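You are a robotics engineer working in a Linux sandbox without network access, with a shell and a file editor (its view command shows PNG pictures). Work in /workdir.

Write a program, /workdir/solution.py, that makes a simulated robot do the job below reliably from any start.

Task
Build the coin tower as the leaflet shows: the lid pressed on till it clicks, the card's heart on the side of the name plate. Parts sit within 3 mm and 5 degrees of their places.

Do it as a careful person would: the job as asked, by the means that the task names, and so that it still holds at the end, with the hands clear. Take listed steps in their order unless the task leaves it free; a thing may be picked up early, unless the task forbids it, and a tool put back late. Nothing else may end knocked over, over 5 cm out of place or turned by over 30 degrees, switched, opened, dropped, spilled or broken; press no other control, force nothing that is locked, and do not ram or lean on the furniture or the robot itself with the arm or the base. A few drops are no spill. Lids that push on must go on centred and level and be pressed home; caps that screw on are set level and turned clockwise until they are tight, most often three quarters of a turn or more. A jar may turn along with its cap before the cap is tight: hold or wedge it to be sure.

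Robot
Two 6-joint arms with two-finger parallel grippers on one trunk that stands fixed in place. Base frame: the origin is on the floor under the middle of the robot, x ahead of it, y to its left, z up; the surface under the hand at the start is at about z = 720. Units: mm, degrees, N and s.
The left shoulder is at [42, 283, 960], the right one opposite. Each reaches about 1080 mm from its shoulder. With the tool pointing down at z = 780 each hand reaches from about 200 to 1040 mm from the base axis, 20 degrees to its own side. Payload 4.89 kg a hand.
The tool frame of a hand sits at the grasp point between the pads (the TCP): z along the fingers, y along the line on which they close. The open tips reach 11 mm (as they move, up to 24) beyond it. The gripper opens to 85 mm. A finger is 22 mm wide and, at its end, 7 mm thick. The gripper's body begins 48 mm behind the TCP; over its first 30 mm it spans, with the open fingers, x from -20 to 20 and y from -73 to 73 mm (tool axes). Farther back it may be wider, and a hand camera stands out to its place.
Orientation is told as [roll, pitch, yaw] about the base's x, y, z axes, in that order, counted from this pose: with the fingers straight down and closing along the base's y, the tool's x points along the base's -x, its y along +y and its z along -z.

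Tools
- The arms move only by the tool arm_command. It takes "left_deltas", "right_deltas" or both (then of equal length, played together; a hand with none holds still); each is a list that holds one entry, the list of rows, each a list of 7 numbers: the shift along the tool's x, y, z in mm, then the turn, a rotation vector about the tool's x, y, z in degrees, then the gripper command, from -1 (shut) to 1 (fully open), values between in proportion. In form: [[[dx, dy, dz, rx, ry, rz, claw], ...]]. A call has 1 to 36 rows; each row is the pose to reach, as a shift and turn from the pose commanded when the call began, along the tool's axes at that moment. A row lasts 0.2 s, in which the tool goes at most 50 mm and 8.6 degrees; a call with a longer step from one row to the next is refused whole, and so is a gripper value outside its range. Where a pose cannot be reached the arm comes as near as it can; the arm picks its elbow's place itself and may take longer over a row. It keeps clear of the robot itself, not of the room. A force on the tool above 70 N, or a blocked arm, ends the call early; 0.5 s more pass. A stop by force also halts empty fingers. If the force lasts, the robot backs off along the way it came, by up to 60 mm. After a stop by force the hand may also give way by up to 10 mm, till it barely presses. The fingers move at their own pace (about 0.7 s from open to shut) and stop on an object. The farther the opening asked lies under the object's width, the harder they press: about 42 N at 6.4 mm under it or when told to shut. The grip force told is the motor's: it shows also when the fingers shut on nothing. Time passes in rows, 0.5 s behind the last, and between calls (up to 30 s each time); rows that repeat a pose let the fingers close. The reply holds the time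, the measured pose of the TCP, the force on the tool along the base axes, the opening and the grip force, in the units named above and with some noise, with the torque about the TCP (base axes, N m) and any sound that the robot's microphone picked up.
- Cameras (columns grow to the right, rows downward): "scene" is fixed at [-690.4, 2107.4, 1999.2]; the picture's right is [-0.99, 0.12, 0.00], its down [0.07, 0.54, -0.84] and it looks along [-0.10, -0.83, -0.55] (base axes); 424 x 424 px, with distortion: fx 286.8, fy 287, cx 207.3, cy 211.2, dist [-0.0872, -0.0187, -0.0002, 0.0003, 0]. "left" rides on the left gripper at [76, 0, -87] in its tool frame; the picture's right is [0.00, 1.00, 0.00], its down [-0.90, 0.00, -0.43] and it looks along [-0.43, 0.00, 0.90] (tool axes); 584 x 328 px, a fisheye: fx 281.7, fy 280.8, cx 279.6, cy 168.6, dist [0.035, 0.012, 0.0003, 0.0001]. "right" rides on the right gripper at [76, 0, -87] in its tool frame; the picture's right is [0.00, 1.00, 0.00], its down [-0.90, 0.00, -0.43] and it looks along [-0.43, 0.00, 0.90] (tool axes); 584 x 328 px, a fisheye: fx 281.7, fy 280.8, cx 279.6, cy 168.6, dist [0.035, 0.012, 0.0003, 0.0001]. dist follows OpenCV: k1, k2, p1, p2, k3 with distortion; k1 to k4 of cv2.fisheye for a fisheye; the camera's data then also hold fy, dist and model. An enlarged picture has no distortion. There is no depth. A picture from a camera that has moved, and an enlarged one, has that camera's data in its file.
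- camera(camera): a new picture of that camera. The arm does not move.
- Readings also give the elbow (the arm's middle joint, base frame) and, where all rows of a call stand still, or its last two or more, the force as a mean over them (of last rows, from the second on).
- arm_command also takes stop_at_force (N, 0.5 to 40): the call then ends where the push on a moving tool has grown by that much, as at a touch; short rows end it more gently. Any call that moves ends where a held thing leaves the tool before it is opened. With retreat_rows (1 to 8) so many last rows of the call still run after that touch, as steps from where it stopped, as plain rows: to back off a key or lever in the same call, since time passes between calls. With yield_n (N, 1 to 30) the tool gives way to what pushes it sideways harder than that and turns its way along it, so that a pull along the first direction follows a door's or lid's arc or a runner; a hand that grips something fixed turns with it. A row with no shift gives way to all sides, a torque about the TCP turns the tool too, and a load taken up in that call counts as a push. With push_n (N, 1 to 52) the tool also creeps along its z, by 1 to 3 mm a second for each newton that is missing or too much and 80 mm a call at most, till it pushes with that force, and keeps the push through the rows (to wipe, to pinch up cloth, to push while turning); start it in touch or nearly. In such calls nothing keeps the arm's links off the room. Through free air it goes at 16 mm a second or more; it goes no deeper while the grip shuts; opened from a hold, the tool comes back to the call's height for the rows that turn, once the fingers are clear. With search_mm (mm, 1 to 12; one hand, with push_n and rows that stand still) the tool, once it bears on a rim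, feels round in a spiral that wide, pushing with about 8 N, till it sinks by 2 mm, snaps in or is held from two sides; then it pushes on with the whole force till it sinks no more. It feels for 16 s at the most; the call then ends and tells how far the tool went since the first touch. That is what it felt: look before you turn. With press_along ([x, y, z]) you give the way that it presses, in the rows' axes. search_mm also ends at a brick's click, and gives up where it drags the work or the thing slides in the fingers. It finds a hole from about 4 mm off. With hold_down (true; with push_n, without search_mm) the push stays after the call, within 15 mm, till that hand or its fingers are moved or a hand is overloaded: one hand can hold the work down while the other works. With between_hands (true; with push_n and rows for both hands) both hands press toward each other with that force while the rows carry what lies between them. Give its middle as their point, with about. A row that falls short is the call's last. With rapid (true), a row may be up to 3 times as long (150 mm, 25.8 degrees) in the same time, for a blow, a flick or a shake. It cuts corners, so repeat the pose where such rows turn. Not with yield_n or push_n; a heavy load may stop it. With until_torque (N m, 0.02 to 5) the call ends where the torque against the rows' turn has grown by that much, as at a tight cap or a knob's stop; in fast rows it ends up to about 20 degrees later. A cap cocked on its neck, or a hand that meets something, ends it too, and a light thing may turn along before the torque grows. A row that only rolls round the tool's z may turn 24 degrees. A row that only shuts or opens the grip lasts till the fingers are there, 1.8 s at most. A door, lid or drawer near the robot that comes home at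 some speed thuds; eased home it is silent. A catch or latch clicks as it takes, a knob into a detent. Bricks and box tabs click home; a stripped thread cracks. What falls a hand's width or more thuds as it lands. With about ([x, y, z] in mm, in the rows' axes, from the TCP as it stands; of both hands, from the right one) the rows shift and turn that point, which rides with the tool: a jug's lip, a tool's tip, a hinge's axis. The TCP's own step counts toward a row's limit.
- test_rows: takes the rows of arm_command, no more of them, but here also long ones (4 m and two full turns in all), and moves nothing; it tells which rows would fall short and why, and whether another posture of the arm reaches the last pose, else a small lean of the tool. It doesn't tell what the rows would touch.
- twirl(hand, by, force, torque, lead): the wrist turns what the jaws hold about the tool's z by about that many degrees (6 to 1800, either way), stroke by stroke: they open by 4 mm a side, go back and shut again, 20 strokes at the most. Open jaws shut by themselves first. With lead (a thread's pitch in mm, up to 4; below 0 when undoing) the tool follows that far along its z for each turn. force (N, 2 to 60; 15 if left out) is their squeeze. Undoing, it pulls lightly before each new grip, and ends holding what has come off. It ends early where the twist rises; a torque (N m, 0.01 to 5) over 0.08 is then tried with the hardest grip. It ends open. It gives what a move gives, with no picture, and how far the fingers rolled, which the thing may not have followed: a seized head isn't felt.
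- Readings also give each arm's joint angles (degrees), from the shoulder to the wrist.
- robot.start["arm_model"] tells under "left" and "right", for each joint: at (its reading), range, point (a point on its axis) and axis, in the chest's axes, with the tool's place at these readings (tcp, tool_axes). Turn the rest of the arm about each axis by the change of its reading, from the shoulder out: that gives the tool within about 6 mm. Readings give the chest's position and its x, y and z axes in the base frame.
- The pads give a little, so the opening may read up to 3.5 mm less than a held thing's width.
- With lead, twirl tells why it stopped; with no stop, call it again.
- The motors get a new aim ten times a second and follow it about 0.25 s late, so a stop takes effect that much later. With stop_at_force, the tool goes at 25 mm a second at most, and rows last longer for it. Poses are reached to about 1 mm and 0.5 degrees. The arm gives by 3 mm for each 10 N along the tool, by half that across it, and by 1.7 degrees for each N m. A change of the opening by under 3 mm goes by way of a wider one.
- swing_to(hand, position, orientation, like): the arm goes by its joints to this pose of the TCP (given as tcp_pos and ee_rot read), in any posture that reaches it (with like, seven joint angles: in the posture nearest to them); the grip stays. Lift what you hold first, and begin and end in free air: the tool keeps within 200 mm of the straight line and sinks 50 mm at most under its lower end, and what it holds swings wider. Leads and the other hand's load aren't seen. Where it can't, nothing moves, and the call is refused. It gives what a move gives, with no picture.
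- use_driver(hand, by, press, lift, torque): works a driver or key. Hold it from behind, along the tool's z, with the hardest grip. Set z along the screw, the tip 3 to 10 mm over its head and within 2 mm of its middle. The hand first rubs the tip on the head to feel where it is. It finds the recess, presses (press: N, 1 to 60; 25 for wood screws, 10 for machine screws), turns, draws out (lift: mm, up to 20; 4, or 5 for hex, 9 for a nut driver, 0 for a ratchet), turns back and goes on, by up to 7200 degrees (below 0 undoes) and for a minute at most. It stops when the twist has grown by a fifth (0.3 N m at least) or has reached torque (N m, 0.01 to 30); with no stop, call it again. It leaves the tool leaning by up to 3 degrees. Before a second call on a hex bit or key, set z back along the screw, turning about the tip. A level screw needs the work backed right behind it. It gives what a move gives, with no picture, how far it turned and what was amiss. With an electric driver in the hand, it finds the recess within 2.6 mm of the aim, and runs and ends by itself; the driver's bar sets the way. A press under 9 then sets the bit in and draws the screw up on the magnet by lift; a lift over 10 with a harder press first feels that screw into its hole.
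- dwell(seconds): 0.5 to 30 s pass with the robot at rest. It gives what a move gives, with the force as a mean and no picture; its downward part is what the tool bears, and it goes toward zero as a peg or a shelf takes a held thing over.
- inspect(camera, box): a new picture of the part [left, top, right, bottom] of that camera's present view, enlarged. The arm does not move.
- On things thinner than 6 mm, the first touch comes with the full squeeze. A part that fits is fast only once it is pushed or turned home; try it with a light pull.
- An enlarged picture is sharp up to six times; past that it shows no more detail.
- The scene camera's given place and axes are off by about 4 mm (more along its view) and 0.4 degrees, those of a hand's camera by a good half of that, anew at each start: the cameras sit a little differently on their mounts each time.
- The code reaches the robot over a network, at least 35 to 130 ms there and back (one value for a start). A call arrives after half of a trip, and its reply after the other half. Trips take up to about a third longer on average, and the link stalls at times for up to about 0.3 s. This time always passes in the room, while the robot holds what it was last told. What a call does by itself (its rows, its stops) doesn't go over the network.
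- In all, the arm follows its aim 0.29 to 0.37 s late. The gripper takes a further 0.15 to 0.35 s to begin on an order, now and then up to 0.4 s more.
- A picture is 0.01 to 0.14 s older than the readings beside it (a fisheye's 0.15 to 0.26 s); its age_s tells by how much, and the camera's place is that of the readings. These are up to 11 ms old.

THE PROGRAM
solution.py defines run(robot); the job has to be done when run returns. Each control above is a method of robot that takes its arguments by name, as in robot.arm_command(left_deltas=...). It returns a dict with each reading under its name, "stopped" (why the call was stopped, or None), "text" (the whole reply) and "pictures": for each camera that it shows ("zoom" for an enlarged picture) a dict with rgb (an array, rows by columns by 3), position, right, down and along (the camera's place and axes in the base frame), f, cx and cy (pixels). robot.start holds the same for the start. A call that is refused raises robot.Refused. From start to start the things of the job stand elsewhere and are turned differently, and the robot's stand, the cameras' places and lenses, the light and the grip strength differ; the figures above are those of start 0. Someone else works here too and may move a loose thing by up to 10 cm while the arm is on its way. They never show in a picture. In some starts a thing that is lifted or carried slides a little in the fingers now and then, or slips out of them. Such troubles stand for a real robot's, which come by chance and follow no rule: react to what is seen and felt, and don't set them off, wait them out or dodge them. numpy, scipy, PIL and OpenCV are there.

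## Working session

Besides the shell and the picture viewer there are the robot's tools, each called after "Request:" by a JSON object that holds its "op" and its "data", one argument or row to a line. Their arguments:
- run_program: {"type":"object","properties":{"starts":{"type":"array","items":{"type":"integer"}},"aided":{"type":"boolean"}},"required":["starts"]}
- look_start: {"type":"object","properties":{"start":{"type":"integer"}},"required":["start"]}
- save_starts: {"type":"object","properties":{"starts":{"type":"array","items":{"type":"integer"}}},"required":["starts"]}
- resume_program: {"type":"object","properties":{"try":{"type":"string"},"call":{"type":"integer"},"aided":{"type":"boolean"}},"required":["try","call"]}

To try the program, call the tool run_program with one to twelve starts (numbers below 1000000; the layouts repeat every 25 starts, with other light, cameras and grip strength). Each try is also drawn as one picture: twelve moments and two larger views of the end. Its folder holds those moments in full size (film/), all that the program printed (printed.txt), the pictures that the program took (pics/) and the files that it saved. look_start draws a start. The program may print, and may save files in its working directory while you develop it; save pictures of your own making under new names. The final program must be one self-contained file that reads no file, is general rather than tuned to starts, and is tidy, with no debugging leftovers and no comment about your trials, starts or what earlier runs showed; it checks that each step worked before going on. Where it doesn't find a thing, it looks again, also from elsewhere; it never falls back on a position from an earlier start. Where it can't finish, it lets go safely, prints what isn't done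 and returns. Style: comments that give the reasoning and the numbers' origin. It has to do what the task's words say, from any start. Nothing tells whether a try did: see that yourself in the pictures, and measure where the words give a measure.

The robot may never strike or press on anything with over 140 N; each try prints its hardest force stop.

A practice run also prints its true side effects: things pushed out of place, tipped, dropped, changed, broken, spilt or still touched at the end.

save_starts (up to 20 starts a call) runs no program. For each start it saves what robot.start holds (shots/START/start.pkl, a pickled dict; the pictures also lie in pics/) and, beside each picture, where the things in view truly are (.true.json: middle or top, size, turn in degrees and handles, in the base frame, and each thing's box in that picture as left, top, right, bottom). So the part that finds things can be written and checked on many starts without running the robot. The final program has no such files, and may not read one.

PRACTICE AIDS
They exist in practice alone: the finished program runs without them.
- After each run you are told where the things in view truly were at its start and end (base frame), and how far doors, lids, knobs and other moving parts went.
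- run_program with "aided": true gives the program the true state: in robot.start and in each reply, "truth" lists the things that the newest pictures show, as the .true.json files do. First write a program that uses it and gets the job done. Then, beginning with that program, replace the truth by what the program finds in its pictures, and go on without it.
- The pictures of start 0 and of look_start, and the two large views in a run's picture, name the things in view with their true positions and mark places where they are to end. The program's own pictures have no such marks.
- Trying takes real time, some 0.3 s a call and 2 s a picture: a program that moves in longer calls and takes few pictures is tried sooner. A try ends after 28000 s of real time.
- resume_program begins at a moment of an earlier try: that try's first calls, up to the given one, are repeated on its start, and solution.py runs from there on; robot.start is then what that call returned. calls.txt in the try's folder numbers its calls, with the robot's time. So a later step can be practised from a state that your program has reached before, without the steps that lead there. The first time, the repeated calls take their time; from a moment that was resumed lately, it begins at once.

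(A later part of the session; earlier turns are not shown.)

```bash
cd /workdir && ls && cat b.sh && wc -l dev/src/*.py && cat dev/drops.py && cat dev/hooks.py
```

```text
b.sh
dev
lt.py
mont.py
pics
runs
shots
solution.py
start0
tile.py
#!/bin/sh
cd /workdir; cat dev/src/*.py "$@" > solution.py; python3 -c "import solution"
  142 dev/src/10_geometry.py
  149 dev/src/20_shapes.py
  108 dev/src/30_arm.py
  163 dev/src/40_vision.py
  226 dev/src/50_find.py
  228 dev/src/60_robot.py
  170 dev/src/70_plan.py
  144 dev/src/80_watch.py
  231 dev/src/90_job.py
 1561 total
DROPS=dict(red=1,yellow=1,blue=1,case=2,lid=2,card=2); RNG=[]
_follow=Body.follow
def follow(self,hand,goals,pace=1.0):
    if not RNG: RNG.append(np.random.default_rng(int(self.robot.start['pictures']['left']['rgb'].sum())))
    if hand in self.holds and DROPS[self.holds[hand][0]]>0 and caller(3)=='insert':
        name=self.holds[hand][0]; DROPS[name]-=1; here=self.tool(hand)
        poses=[P for A,B in zip([here]+goals,goals) for P in self.arms[hand].between(A,B,pace*ROW_MM,pace*ROW_DEGREES)]
        k=int(RNG[0].uniform(.25,1)*len(poses))+1
        for i in range(0,k,30): b=poses[i:min(k,i+30)]; self.send(hand,[inv(here)@P for P in b]); here=b[-1]
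        log('DROP',name,show(self.held_pose(hand))); self.holds.clear(); self.set_fingers(hand,85); self.set_fingers(hand,0)
        raise Setback('drop')
    _follow(self,hand,goals,pace)
Body.follow=follow
def build(self):
    if self.persist(self.watch.set_up):
        for name in STEPS:
            self.body.clicked=False
            if STEPS[name].onto in self.scene.tower and (name!='blue' or 'red' in self.scene.tower) and self.persist(self.install,name): self.scene.tower.append(name)
    self.persist(self.body.park,*HANDS)
    return [n for n in STEPS if n not in self.scene.tower]
Job.build=build
ATTEMPTS=7

import pickle,time,sys,traceback
np.set_printoptions(precision=1,suppress=True,linewidth=200)
LOGF=[]; TRACE=[]; VIEWS=[]; DEPTH=[0]; JOB=[]; BRIEF=[]
def log(*a):
    if not LOGF: LOGF.append(open('log.txt','w'))
    t=JOB[0].body.reading['t'] if JOB else 0
    LOGF[0].write(f'{t:.0f} '+' '.join(str(x) for x in a)+'\n'); LOGF[0].flush()
def vec(v): return '['+' '.join(f'{x:.1f}' for x in v)+']'
def show(T): return 'None' if T is None else vec(T[:3,3])+vec(turn_vector(T))
def caller(k=2): return sys._getframe(k).f_code.co_name
def dump():
    j=JOB[0]
    pickle.dump(dict(views=VIEWS,trace=TRACE,cams={h:(c.seat,c.gains) for h,c in j.body.cameras.items()},table=j.scene.table,short=SHORT,place=j.place),open('trace.pkl','wb'))
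def _wrap_fit(fname):
    f=globals()[fname]
    def g(views,what,*a,**k):
        DEPTH[0]+=1; t0=time.process_time()
        try: r=f(views,what,*a,**k)
        finally: DEPTH[0]-=1
        if not DEPTH[0]:
            name=what if isinstance(what,str) else [n for n,s in SHAPES.items() if s is what][0]
            ns=[v.n for v in views] if isinstance(views,list) else [views.n]
            if fname=='confirmed': log(f'#{len(TRACE)} confirmed',name,ns,f'{r:.2f}'); res=(a[0],r)
            else:
                g0=a[0] if fname=='fit' else (a[0] if fname=='best_fit' else a[2] or [None])[0]; res=r
                log(f'#{len(TRACE)} {caller()}:{fname}',name,f'v{ns[0]}-{ns[-1]}',f'{r[1]:.2f}',show(r[0]) if fname=='find' else '','d',show(inv(g0)@r[0]) if g0 is not None and r[0] is not None else '',f'{time.process_time()-t0:.0f}s')
                if name=='case' and r[0] is not None and fname!='fit': log('   collar',vec([collar_sign(views,T) for T in (r[0],r[0]@frame(UP*129,turn(x=180)))]))
            TRACE.append(dict(f=fname,name=name,views=ns,a=a,k=k,r=res,place=dict(JOB[0].place),by=caller()))
        return r
    globals()[fname]=g
for _n in ('fit','best_fit','find','confirmed'): _wrap_fit(_n)
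_picture=Body.picture
def picture(self,hand,points=None):
    v=_picture(self,hand,points); v.n=len(VIEWS); VIEWS.append({**{k:x for k,x in v.__dict__.items() if k not in('rgb','camera')},'hand':hand}); return v
Body.picture=picture
_send=Body.send
SHORT=[]
def send(self,hand,steps,**o):
    T0=self.tool(hand)
    try: return _send(self,hand,steps,**o)
    finally:
        r=self.reading; who=caller(); who2=caller(3)
        odd=[l for l in r['text'].split('\n') if any(w in l for w in ('sound','heard','click','thud','short'))]
        if 'out of reach' in r['text']: SHORT.append((hand,[T0@s for s in steps],self.tool(OTHER[hand]),r['text']))
        if who!='follow' or r['stopped'] or odd:
            rel=''
            if hand in self.holds and who2 in('lower','insert'):
                P=self.held_pose(hand); rel='rel'+show(inv(self.scene.seat_near(self.holds[hand][0],P))@P)
            log(f'  {who2}:{who}',hand[0],rel,f'w{self.opening(hand):.1f}','F'+vec(self.force(hand)),(r['stopped'] or '').split(';')[0].replace('the force on the tool changed by as much as was asked','FORCE').replace('stopped in ',''),*odd)
Body.send=send
def _wrap_m(cls,name,f=None):
    m=getattr(cls,name)
    def g(self,*a,**k):
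        try: r=m(self,*a,**k)
        except Setback as e:
            if name in('install','set_up','recover'): log('SETBACK',e,' < '.join(x.name for x in traceback.extract_tb(e.__traceback__)[::-1] if x.name!='g'))
            raise
        finally:
            if name=='install': dump()
        if f: f(self,r,*a)
        return r
    setattr(cls,name,g)
def _g(g): return f'w{g.width} {show(g.pose)} {"P" if g.precise else "-"}'
_wrap_m(Job,'install',lambda s,r,n:log('DONE',n)); _wrap_m(Watch,'set_up',lambda s,r:log('base',show(s.place['base']),[show(c.seat) for c in s.body.cameras.values()])); _wrap_m(Job,'recover')
_wrap_m(Planner,'first_grip',lambda s,r:log('PLAN',s.name,r[0],_g(r[1])))
_wrap_m(Planner,'next_grip',lambda s,r,*a:(log('PASS',show(r[0]),_g(r[1])),BRIEF.append('pass')))
_wrap_m(Job,'lower',lambda s,r,*a:r>2 and BRIEF.append(f'{r:.1f}'))
def _mis(s,r,n,*a):
    m=apart(s.place[n],s.scene.seat_near(n,s.place[n]))
    if m[0]<12: log('MISFIT',n,vec(m),r); BRIEF.append(n[:3]+(vec(m) if m[0]>1.5 or m[1]>1.5 else ''))
_wrap_m(Watch,'in_place',_mis)
_init=Job.__init__
def init(self,robot): _init(self,robot); JOB.append(self)
Job.__init__=init
_run=run
def run(robot):
    try: _run(robot)
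    except Exception as e: log(traceback.format_exc()); print('CRASH',repr(e)[:150])
    finally: dump(); print(' '.join(BRIEF),f'cpu {time.process_time():.0f}')
_print=print; SAID=collections.Counter()
def print(*a):
    if a[0].startswith('Setback'): SAID[a[0][9:70]]+=1
    else: _print(*[f'{n}x {s}' for s,n in SAID.items()],*a); SAID.clear()
```

```bash
cd /workdir && cat dev/src/10_*.py dev/src/20_*.py dev/src/30_*.py
```

```text
import collections
import itertools

import cv2
import numpy as np
from scipy.sparse.csgraph import dijkstra
from scipy.spatial import ConvexHull
from scipy.spatial.transform import Rotation

HANDS = ("left", "right")
SIDE = {"left": 1, "right": -1}
OTHER = {"left": "right", "right": "left"}
X, Y, UP = np.eye(3)


class Setback(Exception):
    """A step did not work out; the caller looks again and retries."""


# --------------------------------------------------------------------------
# Geometry. A pose is a 4 x 4 matrix. A solid is an array of boxes, each five
# rows: its centre, its three axes and its half sizes.
# --------------------------------------------------------------------------

inv = np.linalg.inv
norm = np.linalg.norm
CORNERS = np.array(list(itertools.product((-1.0, 1.0), repeat=3)))


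def unit(v):
    v = np.asarray(v, float)
    return v / np.maximum(norm(v, axis=-1, keepdims=True), 1e-12)


def dot(a, b):
    return np.sum(a * b, axis=-1)


def cheapest_first(options):
    """Tuples sorted by the cost that they begin with; the impossible ones are left out."""
    return sorted((option for option in options if option[0] < np.inf), key=lambda option: option[0])


def turn(x=0.0, y=0.0, z=0.0):
    """The matrix of a rotation vector in degrees."""
    return cv2.Rodrigues(np.radians([float(x), float(y), float(z)]))[0]


def turn_vector(R):
    return Rotation.from_matrix(R[..., :3, :3]).as_rotvec(degrees=True)


def angle(a, b):
    return np.degrees(np.arccos(np.clip(dot(unit(a), unit(b)), -1, 1)))


def frame(p=(0, 0, 0), R=np.eye(3)):
    T = np.eye(4)
    T[:3, :3], T[:3, 3] = R, p
    return T


def raised(T, height):
    return frame(UP * height) @ T


def nudge(step, pivot):
    """A shift and a turn (radians) about a pivot, from six numbers."""
    R = turn(*np.degrees(step[3:]))
    return frame(pivot + step[:3] - R @ pivot, R)


def apply(T, points):
    return np.asarray(points, float) @ T[:3, :3].T + T[:3, 3]


def apart(A, B):
    """Distance and angle between two poses."""
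    chord = norm(A[:3, :3] - B[:3, :3]) / np.sqrt(8)
    return norm(A[:3, 3] - B[:3, 3]), np.degrees(2 * np.arcsin(min(chord, 1)))


def box(x0, x1, y0, y1, z0, z1):
    lo, hi = np.array([x0, y0, z0], float), np.array([x1, y1, z1], float)
    return np.vstack([(lo + hi) / 2, np.eye(3), np.abs(hi - lo) / 2])[None]


def block(length, width, z0, z1, x=0.0, y=0.0):
    return box(x - length / 2, x + length / 2, y - width / 2, y + width / 2, z0, z1)


def rod(a, b, across, radius):
    """A square bar round the line from a to b that overhangs both ends by its radius."""
    length = norm(b - a)
    along = (b - a) / length
    return np.array([[(a + b) / 2, along, across, np.cross(along, across), [length / 2 + radius, radius, radius]]])


def join(*solids):
    return np.concatenate([np.zeros((0, 5, 3)), *solids])


def moved(T, solid):
    out = solid.copy()
    out[:, :4] = solid[:, :4] @ T[:3, :3].T
    out[:, 0] += T[:3, 3]
    return out


def corners(solid):
    return (solid[:, :1] + (CORNERS * solid[:, 4:]) @ solid[:, 1:4]).reshape(-1, 3)


def clearance(A, B, enough=30.0):
    """The gap between two solids, at most `enough`, by separating axes; below 0 they overlap."""
    offset = B[None, :, 0] - A[:, None, 0]
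    extent_a, extent_b = ((s[:, 4:] @ np.abs(s[:, 1:4]))[:, 0] for s in (A, B))
    i, j = np.nonzero((np.abs(offset) - extent_a[:, None] - extent_b < enough).all(-1))
    if not len(i):
        return enough
    a, b = A[i, 1:4], B[j, 1:4]
    axes = np.concatenate([a, b, unit(np.cross(a[:, :, None], b[:, None]).reshape(-1, 9, 3) + 1e-9)], 1)
    gaps = (np.abs(axes @ offset[i, j, :, None])
            - np.abs(axes @ a.transpose(0, 2, 1)) @ A[i, 4, :, None]
            - np.abs(axes @ b.transpose(0, 2, 1)) @ B[j, 4, :, None])
    return min(enough, gaps.max(1).min())


def in_boxes(solid, points):
    """The points in the axes of each box: boxes x points x 3."""
    return (np.atleast_2d(points)[None] - solid[:, :1]) @ solid[:, 1:4].transpose(0, 2, 1)


def hidden(solid, points, eye):
    """Which points the solid hides from the eye. Points on its near surface count as seen."""
    start = in_boxes(solid, points)
    way = in_boxes(solid, eye) - start + 1e-9
    half = solid[:, 4:] - 0.05
    t0, t1 = (-half - start) / way, (half - start) / way
    return (np.minimum(t0, t1).max(-1).clip(0) < np.maximum(t0, t1).min(-1).clip(None, 1)).any(0)


# --------------------------------------------------------------------------
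# The things. Their sizes (mm) were measured by fitting these models to close
# pictures from many sides. Each has its origin under its middle (a ramp: under
# its bore), z up and x along its length.
# --------------------------------------------------------------------------

def box_edges(solid, bevel):
    """Edges as (end, end, normal of one face, normal of the other, radius of the rounding)."""
    edges = []
    for centre, *axes, half in solid:
        for i, s, t in itertools.product(range(3), (-1, 1), (-1, 1)):
            j, k = (i + 1) % 3, (i + 2) % 3
            mid = centre + s * half[j] * axes[j] + t * half[k] * axes[k]
            edges.append((mid - half[i] * axes[i], mid + half[i] * axes[i], s * axes[j], t * axes[k], bevel))
    return edges


def ring(length, width, z, x=0.0):
    """The sides of a level rectangle as (end, end, outward direction)."""
    ends = np.array([(x + a * length / 2, b * width / 2, z) for a, b in ((-1, -1), (1, -1), (1, 1), (-1, 1))])
    return [(a, b, unit(np.cross(b - a, UP))) for a, b in zip(ends, np.roll(ends, -1, 0))]


def rim(length, width, z, bevel, x=0.0, facing=1):
    """The edges of an opening in a level face."""
    return [(a, b, facing * UP, -outward, bevel) for a, b, outward in ring(length, width, z, x)]


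class Shape:
    """A thing's solid, and its edges cut into short pieces that can be looked for in pictures."""

    def __init__(self, solid, edges, piece):
        self.solid = solid
        self.hull = corners(solid)[ConvexHull(corners(solid)).vertices]
        self.centre = (self.hull.min(0) + self.hull.max(0)) / 2
        self.radius = norm(self.hull - self.centre, axis=1).max()
        # Half turns about its main axes: the poses that are easily mistaken for the true one.
        self.flips = [nudge(np.append([0, 0, 0], np.pi * axis), self.hull.mean(0))
                      for axis in np.linalg.eigh(np.cov(self.hull.T))[1].T]
        pieces = []
        for a, b, face1, face2, bevel in edges:
            length = norm(b - a) - 2          # corners are rounded: leave out 1 mm at each end
            count = max(1, round(length / piece))
            half = unit(b - a) * length / count / 2
            for k in range(count if length > 1.5 else 0):
                mid = a + unit(b - a) + (2 * k + 1) * half
                touching = (np.abs(in_boxes(solid, mid)) < solid[:, 4:] + 0.05).all(-1).sum()
                if touching < 2:              # a seam between two boxes shows no edge
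                    pieces.append((mid, half, face1, face2, [bevel]))
        self.mid, self.half, self.face1, self.face2, self.bevel = map(np.array, zip(*pieces))

    def seen_from(self, eye):
        """For each piece: where its rounded edge appears, whether it is seen, whether it is outline."""
        sight = unit(eye - self.mid)
        a, b = dot(self.face1, sight), dot(self.face2, sight)
        outline = a * b < 0
        outward = self.face1 + self.face2
        grazing = unit(np.cross(self.half, sight))
        grazing *= np.sign(dot(grazing, outward))[:, None]
        core = self.mid - self.bevel * outward / (1 + dot(self.face1, self.face2))[:, None]
        points = core + self.bevel * np.where(outline[:, None], grazing, unit(outward))
        seen = (np.abs(dot(unit(self.half), sight)) < 0.97) & (np.maximum(a, b) > 0.08)
        return points, seen & ~hidden(self.solid, self.mid, eye), outline


def chute_pose(height):
    return frame((8, 0, height - 3), turn(y=15.2))


def ramp_shape(height):
    """A 16 x 30 sleeve with a square bore; from its top a railed chute falls 15 degrees along +x."""
    sleeve = block(16, 30, 0, height)
    chute = moved(chute_pose(height),
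                  join(box(0, 46, -15, 15, -2.9, 0), box(0, 46, -15, -13, 0, 3), box(0, 46, 13, 15, 0, 3)))
    edges = (box_edges(sleeve, 0.7) + box_edges(chute, 0.3)
             + rim(8.6, 8.6, height, bevel=0.6) + rim(8.6, 8.6, 0, facing=-1, bevel=0.6))
    return Shape(join(sleeve, chute), edges, 4)


def case_shape():
    """An open tube with 3 mm walls, a white band at its foot and another 8 mm under its top."""
    walls = join(*[block(114, 3, 0, CASE_HEIGHT, y=s * 20.5) for s in (-1, 1)],
                 *[block(3, 38, 0, CASE_HEIGHT, x=s * 55.5) for s in (-1, 1)])
    bands = [(a, b, outward, outward, 0) for z in BAND_EDGES for a, b, outward in ring(114.6, 44.6, z)]
    return Shape(walls, box_edges(block(114, 44, 0, CASE_HEIGHT), 0) + bands, 9)


def lid_shape():
    """A 12 mm plate with the coin slot, on a 7 mm plug that goes into the case."""
    solid = join(block(118, 48, LID_PLUG, LID_HEIGHT), block(107, 37.6, 0, LID_PLUG))
    return Shape(solid, box_edges(solid, 1.9) + rim(32, 3.9, LID_HEIGHT, bevel=1.9), 6)


def card_shape():
    solid = block(80, 4, 0, 100)
    return Shape(solid, box_edges(solid, 0.6), 7)


def base_shape():
    """A slab on low feet with a plinth, two square posts and the card's slot; the name plate is at -y."""
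    slab = block(240, 90, 2.5, SLAB_TOP)
    rest = join(block(107, 36.6, SLAB_TOP, PLINTH_TOP, x=TOWER_X),
                block(8, 8, PLINTH_TOP, TALL_TOP, x=TALL_X), block(8, 8, PLINTH_TOP, SHORT_TOP, x=SHORT_X),
                block(92, 18, SLAB_TOP, SLOT_TOP, x=SLOT_X))
    # The slab's lower edges drown in its shadow and are left out.
    edges = [e for e in box_edges(slab, 2) if e[0][2] + e[1][2] > 10]
    return Shape(join(slab, rest), edges + box_edges(rest, 0.9) + rim(81, 4.7, SLOT_TOP, x=SLOT_X, bevel=1.1), 6)


def board_shape():
    """The job board with its three pegs and the card's stand; its origin lies in its top face."""
    pegs = [block(8, 8, 0, 20, x, y) for x, y in ((-88, 66), (235, -95), (-231, -85))]
    solid = join(block(620, 280, -BOARD_THICKNESS, 0), moved(STAND_ON_BOARD, block(92, 18, 0, 15)), *pegs)
    return Shape(solid, [e for e in box_edges(solid[:2], 0.6) if e[0][2] + e[1][2] > -1], 15)


def leaflet_shape():
    """An A3 sheet that leans back over its foot plate; its view from above is a dark panel round an orange one."""
    sheet = moved(PRINTED_LID, block(420, 297, -2, 0, -63.3, 103.5))
    printed = [(*apply(PRINTED_LID, [a, b]), PRINTED_LID[:3, 2], PRINTED_LID[:3, 2], 0)
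               for a, b, _ in ring(88, 35.5, 0) + ring(182, 69, 0, x=37.5)]
    return Shape(join(sheet, box(-210, 210, 10, 193, 0, 3)), box_edges(sheet, 0) + printed, 15)


SLAB_TOP, PLINTH_TOP, SHORT_TOP, TALL_TOP, SLOT_TOP = 22, 30, 102, 132, 35.8
TALL_X, TOWER_X, SHORT_X, SLOT_X = -94, -50, -6, 66
CASE_HEIGHT, BAND_EDGES, LID_PLUG, LID_HEIGHT, BOARD_THICKNESS = 135, (2, 6, 123, 127), 7, 19, 12
TABLE_GUESS = 720                                     # as the task gives it; measured at the start
BOARD_FROM_BASE = frame((0, 65, 0))
STAND_ON_BOARD = frame((235, 30, 0), turn(z=6))
PRINTED_LID = frame((0, 0, 6), turn(x=60)) @ frame((63.3, 45, 0))
RAMP_HEIGHT = {"red": 45, "yellow": 75, "blue": 60}
RED_TOP = PLINTH_TOP + RAMP_HEIGHT["red"]
SHAPES = {name: ramp_shape(height) for name, height in RAMP_HEIGHT.items()}
SHAPES.update(case=case_shape(), lid=lid_shape(), card=card_shape(),
              base=base_shape(), board=board_shape(), leaflet=leaflet_shape())
LIES = {"case": [np.eye(3), turn(x=90), turn(y=90)], "card": [turn(x=-90)]}    # how the pale parts may rest

# The leaflet's steps in their order: what each part goes onto, its seat there, and how far above
# that seat the two first meet.
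Step = collections.namedtuple("Step", "onto seat entry")
STEPS = {"red": Step("base", frame((TALL_X, 0, PLINTH_TOP)), TALL_TOP - PLINTH_TOP),
         "yellow": Step("base", frame((SHORT_X, 0, PLINTH_TOP), turn(z=180)), SHORT_TOP - PLINTH_TOP),
         "blue": Step("base", frame((TALL_X, 0, RED_TOP)), TALL_TOP - RED_TOP),
         "case": Step("base", frame((TOWER_X, 0, SLAB_TOP)), RED_TOP + RAMP_HEIGHT["blue"] - SLAB_TOP),
         "lid": Step("case", frame((0, 0, CASE_HEIGHT - LID_PLUG)), LID_PLUG),
         "card": Step("base", frame((SLOT_X, 0, SLAB_TOP)), SLOT_TOP - SLAB_TOP)}


# --------------------------------------------------------------------------
# The robot's body, for telling what it reaches and what it would touch.
# --------------------------------------------------------------------------

DOWN = np.diag([-1.0, 1.0, -1.0])                     # the tool's axes at roll = pitch = yaw = 0
CAMERA_MOUNT = frame((76, 0, -87), turn(y=-25.5) @ turn(z=90))    # x right, y down, z along the view
FULL_OPENING = 85.0
# Link lengths as they follow from the joint points of robot.start["arm_model"].
UPPER_ARM, FOREARM, WRIST_LINK, WRIST_TO_TCP, WRIST_INSET = 425, 392, 100, 242, 134
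# The hand behind the fingers, measured in a picture from the other hand:
# housing up to the wrist, connector, camera, camera bracket.
HAND_BODY = join(box(-37, 37, -37, 37, -300, -98), box(-55, -30, -17, 17, -120, -80),
                 box(64, 101, -13, 13, -116, -80), box(37, 70, -6, 6, -126, -102))
# The plate that carries both arms and the mast behind them, from the scene picture, with room to spare.
ROBOT_STAND = join(box(-200, 215, -560, 560, 0, 805), box(-200, 20, -35, 35, 0, 1700))


def fingertip(opening):
    """How far the tips reach beyond the TCP: they swing on 57 mm links, from 11 (open) to 24."""
    return np.sqrt(57.0 ** 2 - (opening / 2 - 5) ** 2) - 32.4


def finger_solid(opening):
    tip, inner = fingertip(opening), opening / 2
    pads = [box(-11, 11, s * inner, s * (inner + 12), tip - 38, tip) for s in (-1, 1)]
    knuckles = [box(-16, 16, s * (inner + 1), s * (inner + 32), tip - 62, tip - 38) for s in (-1, 1)]
    return join(*pads, *knuckles)


def hand_solid(opening):
    span = max(66, opening / 2 + 32)
    return join(finger_solid(opening), box(-20, 20, -span, span, -98, -46), HAND_BODY)


def aimed(eye, target, roll=0.0):
    """The tool pose with the camera at `eye`, below the fingers at roll 0, and the target in clear sight."""
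    sight = unit(np.subtract(target, eye))
    right = unit(np.cross(UP, sight))
    # The fingers fill a third of the picture; the middle of the rest is 12.5 degrees off the tool's z.
    R = np.column_stack([np.cross(right, sight), right, sight]) @ turn(z=roll) @ turn(y=12.5)
    return frame(eye - R @ CAMERA_MOUNT[:3, 3], R)


class Arm:
    """Closed-form kinematics of one arm, elbow up and wrist ahead as at the start."""

    def __init__(self, hand, start):
        model = start["arm_model"][hand]
        self.side = SIDE[hand]
        self.root = np.array(start["chest position"]) + model["point"][0]
        self.roll_limit = model["range"][6][1] - 8

    def wrist(self, tcp, z):
        """The wrist's centre, the arm plane's forward and sideways axes and the wrist link's axis."""
        centre = tcp - WRIST_TO_TCP * z
        dx, dy, _ = centre - self.root
        heading = np.arctan2(dy, dx) + self.side * np.arcsin(WRIST_INSET / max(np.hypot(dx, dy), WRIST_INSET))
        ahead = np.array([np.cos(heading), np.sin(heading), 0])
        sideways = np.array([-ahead[1], ahead[0], 0])
        return centre, ahead, sideways, unit(np.cross(z, sideways))

    def roll(self, T):
        """The last joint's angle, counted anticlockwise from above for both arms."""
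        link = self.wrist(T[:3, 3], T[:3, 2])[3]
        return np.degrees(np.arctan2(-link @ T[:3, 1], -link @ T[:3, 0]))

    def pose(self, tcp, z, roll):
        link = self.wrist(tcp, z)[3]
        return frame(tcp, np.column_stack([-link, np.cross(link, z), z]) @ turn(z=-roll))

    def links(self, T):
        """The arm's solid with the tool at T, or None where T is out of comfortable reach."""
        centre, ahead, sideways, link = self.wrist(T[:3, 3], T[:3, 2])
        knuckle = centre - WRIST_LINK * link
        out, up = (knuckle - self.root) @ ahead, knuckle[2] - self.root[2]
        reach = np.hypot(out, up)
        # Keep away from the stretched or folded elbow, the straight wrist and the last joint's ends.
        if (not 230 < reach < UPPER_ARM + FOREARM - 10 or out < 110
                or abs(T[:3, 2] @ sideways) > 0.93 or abs(self.roll(T)) > self.roll_limit):
            return None
        lean = np.arctan2(out, up) - np.arccos((reach ** 2 + UPPER_ARM ** 2 - FOREARM ** 2) / (2 * reach * UPPER_ARM))
        elbow = self.root + UPPER_ARM * (np.sin(lean) * ahead + np.cos(lean) * UP)
        inset = -self.side * WRIST_INSET * sideways
        return join(rod(self.root + inset, elbow + inset, sideways, 58), rod(elbow, knuckle - inset, sideways, 44),
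                    rod(knuckle - 1.1 * inset, knuckle, link, 40), rod(knuckle - 18 * link, centre, sideways, 39))

    def gap(self, T, solid, obstacles):
        """The room left round the arm and a solid at its tool; far below 0 where T is out of reach."""
        links = self.links(T)
        if links is None:
            return -100.0
        return min(clearance(moved(T, solid), obstacles), clearance(links, obstacles))

    def between(self, A, B, mm, degrees):
        """Poses on the straight way from A to B, closer near its ends. The last joint stays in its range."""
        roll_a, roll_b = self.roll(A), self.roll(B)
        count = int(max(np.divide(apart(A, B), (mm, degrees)))) + 1
        while True:
            shares = np.arange(1, count + 1) / count
            shares -= 0.6 * np.sin(2 * np.pi * shares) / (2 * np.pi)
            mixes = [(A + t * (B - A), roll_a + t * (roll_b - roll_a)) for t in shares]
            poses = [self.pose(mix[:3, 3], unit(mix[:3, 2]), roll) for mix, roll in mixes]
            excess = np.max(np.divide([apart(P, Q) for P, Q in zip([A] + poses, poses)], (mm, degrees)))
            if excess <= 1 or count > 200:
                return poses
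            count = int(count * min(excess, 3)) + 1
```

```bash
cd /workdir && cat dev/src/40_*.py dev/src/50_*.py
```

```text
# --------------------------------------------------------------------------
# Measuring poses: the edges of a model are drawn to the edges in pictures.
# --------------------------------------------------------------------------

class Camera:
    """What is known of a hand's camera: its lens, its true seat on the mount and its colour cast."""

    def __init__(self, lens):
        self.lens, self.seat, self.gains = lens, np.eye(4), np.ones(3, np.float32)


class View:
    """An enlarged (pinhole) picture, with the robot's solid at that moment as it may hide things."""

    def __init__(self, picture, camera, eye, robot_solid):
        self.camera, self.robot_solid = camera, robot_solid
        self.rgb = cv2.GaussianBlur(picture["rgb"].astype(np.float32), (0, 0), 0.7)
        self.f, self.middle = picture["f"], np.array([picture["cx"], picture["cy"]])
        self.size = np.array(self.rgb.shape[1::-1])
        axes = Rotation.from_matrix(np.column_stack([picture[k] for k in ("right", "down", "along")]))
        # The eye is taken from the tool's reading, so that what is seen is in the frame the hand moves in.
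        self.told = frame(eye, axes.as_matrix())

    @property
    def pose(self):
        return self.told @ self.camera.seat

    @property
    def eye(self):
        return self.pose[:3, 3]

    def project(self, points):
        local = (points - self.eye) @ self.pose[:3, :3]
        return self.f * local[..., :2] / np.maximum(local[..., 2:], 1) + self.middle

    def rays(self, pixels):
        flat = (np.atleast_2d(pixels) - self.middle) / self.f
        return unit(np.column_stack([flat, np.ones(len(flat))]) @ self.pose[:3, :3].T)

    def shows(self, points, margin=4):
        pixels = self.project(points)
        return ((pixels > margin) & (pixels < self.size - 1 - margin)).all(-1)

    def sample(self, image, points):
        """The image's values where the points appear."""
        column, row = np.clip(np.round(self.project(points)), 0, self.size - 1).astype(int).T
        return image[row.T, column.T]


def edge_marks(view, shape, T, reach, blockers):
    """Search `reach` mm to both sides of each visible edge piece for steps in colour.

    Returns the pieces' places, the directions in which the picture measures them, the
    offsets (mm) and strengths of the four strongest steps, and whether they are outline.
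    """
    points, seen, outline = shape.seen_from(apply(inv(T), view.eye))
    points = apply(T, points)
    seen &= view.shows(points)
    seen[seen] = ~hidden(join(blockers, view.robot_solid), points[seen], view.eye)
    if not seen.any():
        return np.zeros((0, 3)), np.zeros((0, 3)), np.zeros((0, 4)), np.zeros((0, 4)), np.zeros(0, bool)
    points = points[seen]
    pixel = view.project(points)
    half = view.project(points + shape.half[seen] @ T[:3, :3].T) - pixel
    normal = unit(half[:, ::-1] * [-1, 1])
    depth = (points - view.eye) @ view.pose[:3, 2]
    direction = np.column_stack([normal * view.f, -dot(normal, pixel - view.middle)]) @ view.pose[:3, :3].T
    scale = norm(direction, axis=1) / depth           # pixels per mm
    width = np.ceil(reach * np.median(scale)) + 3
    across, along = np.arange(-width, width + 1), np.linspace(-0.85, 0.85, 7)
    grid = pixel[:, None, None] + half[:, None, None] * along[:, None, None] + normal[:, None, None] * across[:, None]
    profile = cv2.remap(view.rgb, grid.reshape(-1, len(across), 2).astype(np.float32), None, cv2.INTER_LINEAR,
                        borderMode=cv2.BORDER_REPLICATE).reshape(len(points), len(along), -1, 3).mean(1)
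    slope = norm(profile[:, 2:] - profile[:, :-2], axis=2) / 2
    before, here, after = slope[:, :-2], slope[:, 1:-1], slope[:, 2:]
    peaks = np.where((here > before) & (here >= after), here, 0)
    place = across[2:-2] + np.clip(0.5 * (before - after) / np.minimum(before - 2 * here + after, -1e-6), -1, 1)
    best = np.argsort(-peaks, 1)[:, :4]
    offsets = np.take_along_axis(place, best, 1) / scale[:, None]
    return points, unit(direction), offsets, np.take_along_axis(peaks, best, 1), outline[seen]


def solve_marks(slopes, marks, tolerance, stiffness, pull=0.0):
    """The parameter step that best brings the pieces onto nearby steps, and each piece's match (0 to 1)."""
    _, _, offsets, strength, outline = marks
    clear = strength ** 2 / (strength ** 2 + 3.0 ** 2)    # grain alone makes steps of up to 2 levels a pixel
    step = np.zeros(slopes.shape[1])
    for _ in range(6):
        match = clear * np.exp(-0.5 * ((offsets - (slopes @ step)[:, None]) / tolerance) ** 2)
        votes = match * np.sqrt(strength)
        target = dot(votes, offsets) / np.maximum(votes.sum(1), 1e-12)
        weight = match.max(1) * np.where(outline, 1, 0.4)  # highlights blur edges between two lit faces
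        step = np.linalg.solve(slopes.T @ (slopes * weight[:, None]) + np.diag(stiffness),
                               slopes.T @ (weight * target) + stiffness * pull)
    return step, match.max(1)


def rigid_slopes(marks, pivot):
    """How far each piece moves across itself with a shift and a turn (radians) about the pivot."""
    points, direction = marks[:2]
    return np.hstack([direction, np.cross(points - pivot, direction)])


def stack(marks):
    return [np.concatenate(column) for column in zip(*marks)]


COARSE, FINE = (3, 2, 1.2, 0.8), (1.2, 0.7, 0.5, 0.4)     # shrinking tolerances of a fit, mm
LOOSE = np.array([0.02] * 3 + [20.0] * 3)                 # damping of a fit's shift and turn
LEVEL = np.array([0.02] * 3 + [1e9, 1e9, 20.0])           # the same for a thing that cannot tilt
RESTING = np.array([0.02, 0.02, 1e6, 1e9, 1e9, 20.0])     # ... and one that cannot rise either
NOTHING = join()


def fit(views, shape, T, tolerances, blockers=NOTHING, stiffness=LOOSE):
    """Refine a pose. Returns it with a score: the share of the visible edges that the pictures confirm."""
    pixel = np.mean([norm(view.eye - T[:3, 3]) / view.f for view in views])
    for tolerance in np.maximum(tolerances, 0.6 * pixel):
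        marks = stack([edge_marks(view, shape, T, 2.5 * tolerance, blockers) for view in views])
        if len(marks[0]) < 12:
            return T, 0.0
        pivot = marks[0].mean(0)
        step, match = solve_marks(rigid_slopes(marks, pivot), marks, tolerance, stiffness)
        T = nudge(step, pivot) @ T
    return T, match.sum() / max(len(match), 0.4 * len(shape.mid))     # a few edges alone prove little


def confirmed(view, shape, T, blockers):
    """The share of the visible edges that one picture shows within about a millimetre of the pose."""
    marks = edge_marks(view, shape, T, 2.5, blockers)
    if len(marks[0]) < 12:
        return 1.0                                    # too little is in sight to speak against it
    return solve_marks(rigid_slopes(marks, T[:3, 3]), marks, 0.8, 100 * LOOSE)[1].mean()


def calibrate(cameras, views, base):
    """Fit the base's pose and the seats of the two cameras to pictures of the base from several sides."""
    errors = np.zeros((2, 6))
    # A seat is off by some 2.5 mm and 0.25 degrees, an edge piece by some 0.5 mm.
    prior = 0.5 ** 2 / np.array([2.5] * 3 + [np.radians(0.25)] * 3) ** 2
    for tolerance in (5, 4, 3, 2, 1.3, 0.9, 0.6, 0.45, 0.4):
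        marks, slopes = [], []
        for view in views:
            marks.append(edge_marks(view, SHAPES["base"], base, 2.5 * tolerance, NOTHING))
            of_seat = -rigid_slopes(marks[-1], view.eye).reshape(-1, 3) @ view.pose[:3, :3]
            rows = np.zeros((len(marks[-1][0]), 3, 6))
            rows[:, cameras.index(view.camera)] = of_seat.reshape(-1, 6)
            rows[:, 2] = rigid_slopes(marks[-1], base[:3, 3])
            slopes.append(rows.reshape(-1, 18))
        step, match = solve_marks(np.concatenate(slopes), stack(marks), tolerance,
                                  np.concatenate([prior, prior, LEVEL]), np.append(-errors, np.zeros(6)))
        errors += step[:12].reshape(2, 6)
        base = nudge(step[12:], base[:3, 3]) @ base
        for camera, error in zip(cameras, errors):
            camera.seat = nudge(error, np.zeros(3))
    # The board round the base is neutral grey, which gives the colour casts.
    ring = apply(base, [(x, y, 0) for x in range(-200, 201, 10) for y in range(70, 190, 10)])
    for camera in cameras:
        grey = np.concatenate([v.sample(v.rgb, ring[v.shows(ring)]) for v in views if v.camera is camera]) + 1
        camera.gains = np.median(grey[:, 1:2] / grey, axis=0)
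    return base, match.mean()


# --------------------------------------------------------------------------
# Finding things: rough guesses from colours and outlines, for `fit` to judge.
# --------------------------------------------------------------------------

# Hues (degrees) once the colour cast is taken out; the wooden table lies between 28 and 38. The third
# figure is the least chroma, as a share of the picture's brightness: warm colours bleed into shadows.
COLOURS = {"red": (-15, 11, 0.25), "lid": (10, 27, 0.4), "yellow": (39, 62, 0.25),
           "blue": (205, 240, 0.08), "base": (105, 180, 0.06)}
REACH_LOW, REACH_HIGH = (300, -600), (1020, 600)      # the part of the table that the hands reach


def colour_mask(view, name):
    hue, saturation, value = cv2.split(cv2.cvtColor(view.rgb * view.camera.gains, cv2.COLOR_RGB2HSV))
    low, high, chroma = COLOURS[name]
    mask = ((hue - low) % 360 < high - low) & (saturation > 0.15) & (saturation * value > chroma * np.median(value))
    return cv2.morphologyEx(mask.astype(np.uint8), cv2.MORPH_OPEN, np.ones((3, 3)))


def nearest_point(eyes, rays):
    """The point nearest to the rays, and by how much the worst of them misses it."""
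    across = np.eye(3) - rays[:, :, None] * rays[:, None]
    point = np.linalg.solve(across.sum(0) + 1e-9 * np.eye(3), (across @ eyes[:, :, None]).sum(0)[:, 0])
    return point, norm(np.cross(point - eyes, rays), axis=1).max()


def patch_groups(views, name, low, high):
    """Points between two corners where sights to colour patches meet, each with its (view, outline) pairs."""
    patches = []
    for view in views:
        outlines = cv2.findContours(colour_mask(view, name), cv2.RETR_EXTERNAL, cv2.CHAIN_APPROX_NONE)[0]
        patches += [(view, line[:, 0]) for line in sorted(outlines, key=cv2.contourArea)[-8:]
                    if cv2.contourArea(line) > (view.f / 80) ** 2]
    eyes = np.array([view.eye for view, _ in patches])
    rays = np.array([view.rays(line.mean(0))[0] for view, line in patches])
    groups = {}
    for pair in map(list, itertools.combinations(range(len(patches)), 2)):
        point, miss = nearest_point(eyes[pair], rays[pair])
        if miss < 15 and (point > low - 15).all() and (point < high).all():
            near = norm(np.cross(point - eyes, rays), axis=1) < 0.8 * SHAPES[name].radius
            groups[tuple(pair)] = groups[tuple(np.flatnonzero(near))] = point
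    return [(point, [patches[k] for k in group]) for group, point in groups.items()]


def outline_guesses(patches, shape):
    """Poses, with their misfit, at which the shape touches the planes of sight that wrap the patches."""
    ways = np.array([turn(z=a)[:2, 0] for a in range(0, 360, 15)])
    normals, eyes = [], []
    for view in dict(patches):
        line = np.concatenate([line for owner, line in patches if owner is view])
        tips = line[np.argmax(line @ ways.T, 0)]
        planes = unit(np.cross(view.rays(tips + 20 * ways[:, ::-1] * [-1, 1]), view.rays(tips)))
        planes = planes[((tips > 1) & (tips < view.size - 2)).all(1)]     # the picture's border is no outline
        normals += list(planes)
        eyes += [view.eye] * len(planes)
    if len(normals) < 30:
        return []
    normals, eyes = np.array(normals), np.array(eyes)
    turns = Rotation.random(250, random_state=0).as_matrix()
    centres = np.tile(np.linalg.lstsq(normals, dot(normals, eyes), rcond=None)[0], (len(turns), 1))
    for tolerance in np.geomspace(15, 1.5, 14):
        arms = (shape.hull - shape.centre) @ turns.transpose(0, 2, 1)
        arms = np.take_along_axis(arms, np.argmax(arms @ normals.T, 1)[..., None], 1)   # the touching corners
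        excess = dot(centres[:, None] + arms - eyes, normals)
        weight = 1 / (1 + (excess / tolerance) ** 2)      # where something hides the thing, the outline is off
        slopes = np.concatenate([np.broadcast_to(normals, arms.shape), np.cross(arms, normals)], 2)
        weighted = (slopes * weight[..., None]).transpose(0, 2, 1)
        step = np.linalg.solve(weighted @ slopes + np.diag(LOOSE), -weighted @ excess[..., None])[..., 0]
        centres, turns = centres + step[:, :3], Rotation.from_rotvec(step[:, 3:]).as_matrix() @ turns
    return [(1 - w.mean(), frame(c - R @ shape.centre, R)) for w, c, R in zip(weight, centres, turns)]


def unexplained(view, table, blockers):
    """1 where a picture looks at the table's free surface, 0 where at known things or at the room round it."""
    pixels = np.mgrid[4:view.size[1]:8, 4:view.size[0]:8][::-1]
    rays = view.rays(pixels.reshape(2, -1).T)
    spots = view.eye + rays * (table - view.eye[2]) / np.minimum(rays[:, 2:], -1e-3)
    free = (spots[:, :2] > np.subtract(REACH_LOW, 50)).all(1) & (spots[:, :2] < np.add(REACH_HIGH, 50)).all(1)
    free &= ~hidden(join(blockers, view.robot_solid), spots, view.eye)
    return cv2.resize(cv2.erode(np.float32(free).reshape(pixels.shape[1:]), None), tuple(map(int, view.size)))


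CELL = 2.0                                            # mm to a pixel of a picture laid flat


def flat_edges(views, z, low, high, blockers, colour):
    """The pictures' edges laid flat on the plane at height z, where they agree on those that truly lie in it.

    Directions are kept as doubled angles, so the wood's grain counts as much against as for a rectangle.
    """
    size = tuple(int(n) for n in np.subtract(high[:2], low[:2]) / CELL)
    plane = np.array([[CELL, 0, low[0]], [0, CELL, low[1]], [0, 0, z], [0, 0, 1]])
    field = 0
    for view in views:
        image = view.rgb if colour is None else np.dstack([np.float32(60) * colour_mask(view, colour)] * 3)
        lens = np.array([[view.f, 0, view.middle[0]], [0, view.f, view.middle[1]], [0, 0, 1]])
        flat, free = (cv2.warpPerspective(layer, lens @ inv(view.pose)[:3] @ plane, size, borderMode=border,
                                          flags=cv2.INTER_LINEAR | cv2.WARP_INVERSE_MAP)
                      for layer, border in ((image, cv2.BORDER_REPLICATE),
                                            (unexplained(view, low[2], blockers), cv2.BORDER_CONSTANT)))
        doubled = ((cv2.Sobel(flat, -1, 1, 0) + 1j * cv2.Sobel(flat, -1, 0, 1)) ** 2).sum(2) / 64
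        field = field + free * doubled / (np.abs(doubled) + 2.5 ** 2) / len(views)
    return field


def rectangle_guesses(views, length, width, heights, low, high, blockers=NOTHING, colour=None):
    """Poses, with their misfit, of a level rectangle between two corners that shows at each of the heights."""
    fields = [flat_edges(views, z, low, high, blockers, colour) for z in heights]
    reach = int(np.hypot(length, width) / 2 / CELL) + 3
    steps = CELL * np.arange(-reach, reach + 1)
    guesses = []
    for yaw in range(0, 180, 5):
        back = np.exp(-1j * np.radians(yaw))
        local = (steps + 1j * steps[:, None]) * back
        u, v = np.abs(local.real) - length / 2, np.abs(local.imag) - width / 2
        ends, sides = np.exp(-u ** 2 / 6) * (v < 0), np.exp(-v ** 2 / 6) * (u < 0)
        match = 1
        for field in fields:
            across = np.float32((field * np.complex64(back ** 2)).real)
            match = (match * cv2.filter2D(across, -1, ends / ends.sum()).clip(0)
                     * cv2.filter2D(-across, -1, sides / sides.sum()).clip(0))
        for _ in range(3):
            _, best, _, spot = cv2.minMaxLoc(match)
            guesses.append((-best, frame((*(CELL * np.array(spot) + low[:2]), heights[-1]), turn(z=yaw))))
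            cv2.circle(match, spot, 6, 0, -1)
    return guesses


def distinct(guesses, shape, blockers=NOTHING):
    """The best of the (misfit, pose) guesses that neither look alike nor lie inside something else."""
    kept, hulls = [], np.zeros((0, *shape.hull.shape))
    for _, T in sorted(guesses, key=lambda guess: guess[0])[:2500]:
        hull = apply(T, shape.hull)
        if len(kept) < 24 and (norm(hulls[:, None] - hull[:, None], axis=3).min(2).max(1) > 3).all():
            hulls = np.append(hulls, [hull], 0)
            if clearance(moved(T, shape.solid), blockers) > -5:
                kept.append(T)
    return kept


def best_fit(views, shape, guesses, blockers=NOTHING, stiffness=LOOSE, flips=()):
    """Fit each guess, then shake the best, as a fit can catch on an edge next to the right one."""
    def best_of(poses):
        return max((fit(views, shape, T, COARSE, blockers, stiffness) for T in poses), key=lambda found: found[1])[0]

    if not guesses:
        return None, 0.0
    T = best_of(guesses)
    shakes = np.random.default_rng(0).normal(0, [2.5] * 3 + [0.05] * 3, (6, 6)) * (stiffness < 1e3)
    T = best_of([T] + [nudge(shake, apply(T, shape.centre)) @ T @ flip
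                       for shake in shakes for flip in (np.eye(4), *flips)])
    return fit(views, shape, T, FINE, blockers, stiffness)


def resting(shape, R, x, y, z):
    """The pose of a shape turned by R, its middle over (x, y) and its lowest corner at height z."""
    middle = R @ shape.centre
    return frame((x - middle[0], y - middle[1], z - (shape.hull @ R[2]).min()), R)


def collar_sign(views, case):
    """The case's bands look the same upside down; at the top, tinted wall goes on past the band."""
    wall = np.concatenate([np.linspace(a, b, int(norm(b - a)))[4:-4] for a, b, _ in ring(111, 41, 0)])
    within, beyond = (apply(case, wall + UP * (CASE_HEIGHT + dz)) for dz in (-4, 5))
    steps = []
    for view in views:
        tint = np.log((view.rgb[..., 1:].sum(2) + 9) / (view.rgb[..., 0] + 9))
        steps += list((view.sample(tint, within) - view.sample(tint, beyond))[view.shows(beyond)])
    return np.clip(steps, -0.1, 0.1).sum()


def heart_sign(views, card):
    """1 if the heart's place is far redder than the paper beside it, -1 if it is not, 0 if it is out of sight."""
    heart, paper = (apply(card, list(itertools.product(xs, [-2], range(28, 43, 3)))) for xs in ((-6, 0, 6), (-30, 30)))

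    def redness(view, points):
        red, green, _ = view.sample(view.rgb, points).T + 1
        return np.median(red / green)

    return max((1 if redness(view, heart) > 1.4 * redness(view, paper) else -1 for view in views
                if angle(view.eye - heart[0], -card[:3, 1]) < 80 and view.shows(heart).all()), default=0)


def right_way_round(views, name, T):
    """Choose among the poses that the edges cannot tell apart."""
    if name == "case":
        flip = frame(UP * (BAND_EDGES[0] + BAND_EDGES[-1]), turn(x=180))
        return max(T, T @ flip, key=lambda case: collar_sign(views, case))
    if name == "card":
        return max(T, *(T @ flip for flip in SHAPES[name].flips), key=lambda card: heart_sign(views, card))
    return T


def find(views, name, low, high, hints, blockers):
    """Search the space between two corners, the lower one on the table, for a part. Returns pose and score."""
    shape, table = SHAPES[name], low[2]
    guesses = []
    if name in COLOURS:
        for _, patches in patch_groups(views, name, low, high):
            guesses += outline_guesses(patches, shape)
    else:
        for R, z in itertools.product(LIES[name], (table, table + BOARD_THICKNESS)):
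            length, width, height = np.ptp(shape.hull @ R.T, axis=0)
            guesses += [(misfit, T @ resting(shape, R, 0, 0, -height))
                        for misfit, T in rectangle_guesses(views, length, width, (z, z + height), low, high, blockers)]
    T, score = best_fit(views, shape, [*hints, *distinct(guesses, shape, blockers)], blockers, flips=shape.flips)
    return (right_way_round(views, name, T) if score else None), score


def base_guesses(views, table):
    """The green slab's top where it stands on the board, either way round."""
    tops = rectangle_guesses(views, 240, 90, [table + BOARD_THICKNESS + SLAB_TOP], (*REACH_LOW, table), REACH_HIGH,
                             colour="base")
    _, top = min(tops, key=lambda guess: guess[0])
    return [raised(top, -SLAB_TOP) @ frame(R=turn(z=yaw)) for yaw in (0, 180)]


def find_leaflet(views, board):
    """The leaflet stands behind the board and faces it; its printed orange lid gives it away."""
    x, y, z = board[:3, 3]
    groups = patch_groups(views, "lid", np.array([x + 100, y - 450, z + 20]), np.array([x + 400, y + 450, z + 60]))
    guesses = [(abs(point[2] - z + BOARD_THICKNESS - PRINTED_LID[2, 3]),
                frame(point, board[:3, :3] @ turn(z=yaw)) @ frame(-PRINTED_LID[:3, 3]))
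               for point, _ in groups for yaw in range(-9, 10, 3)]
    return best_fit(views, SHAPES["leaflet"], distinct(guesses, SHAPES["leaflet"]), stiffness=LEVEL)
```

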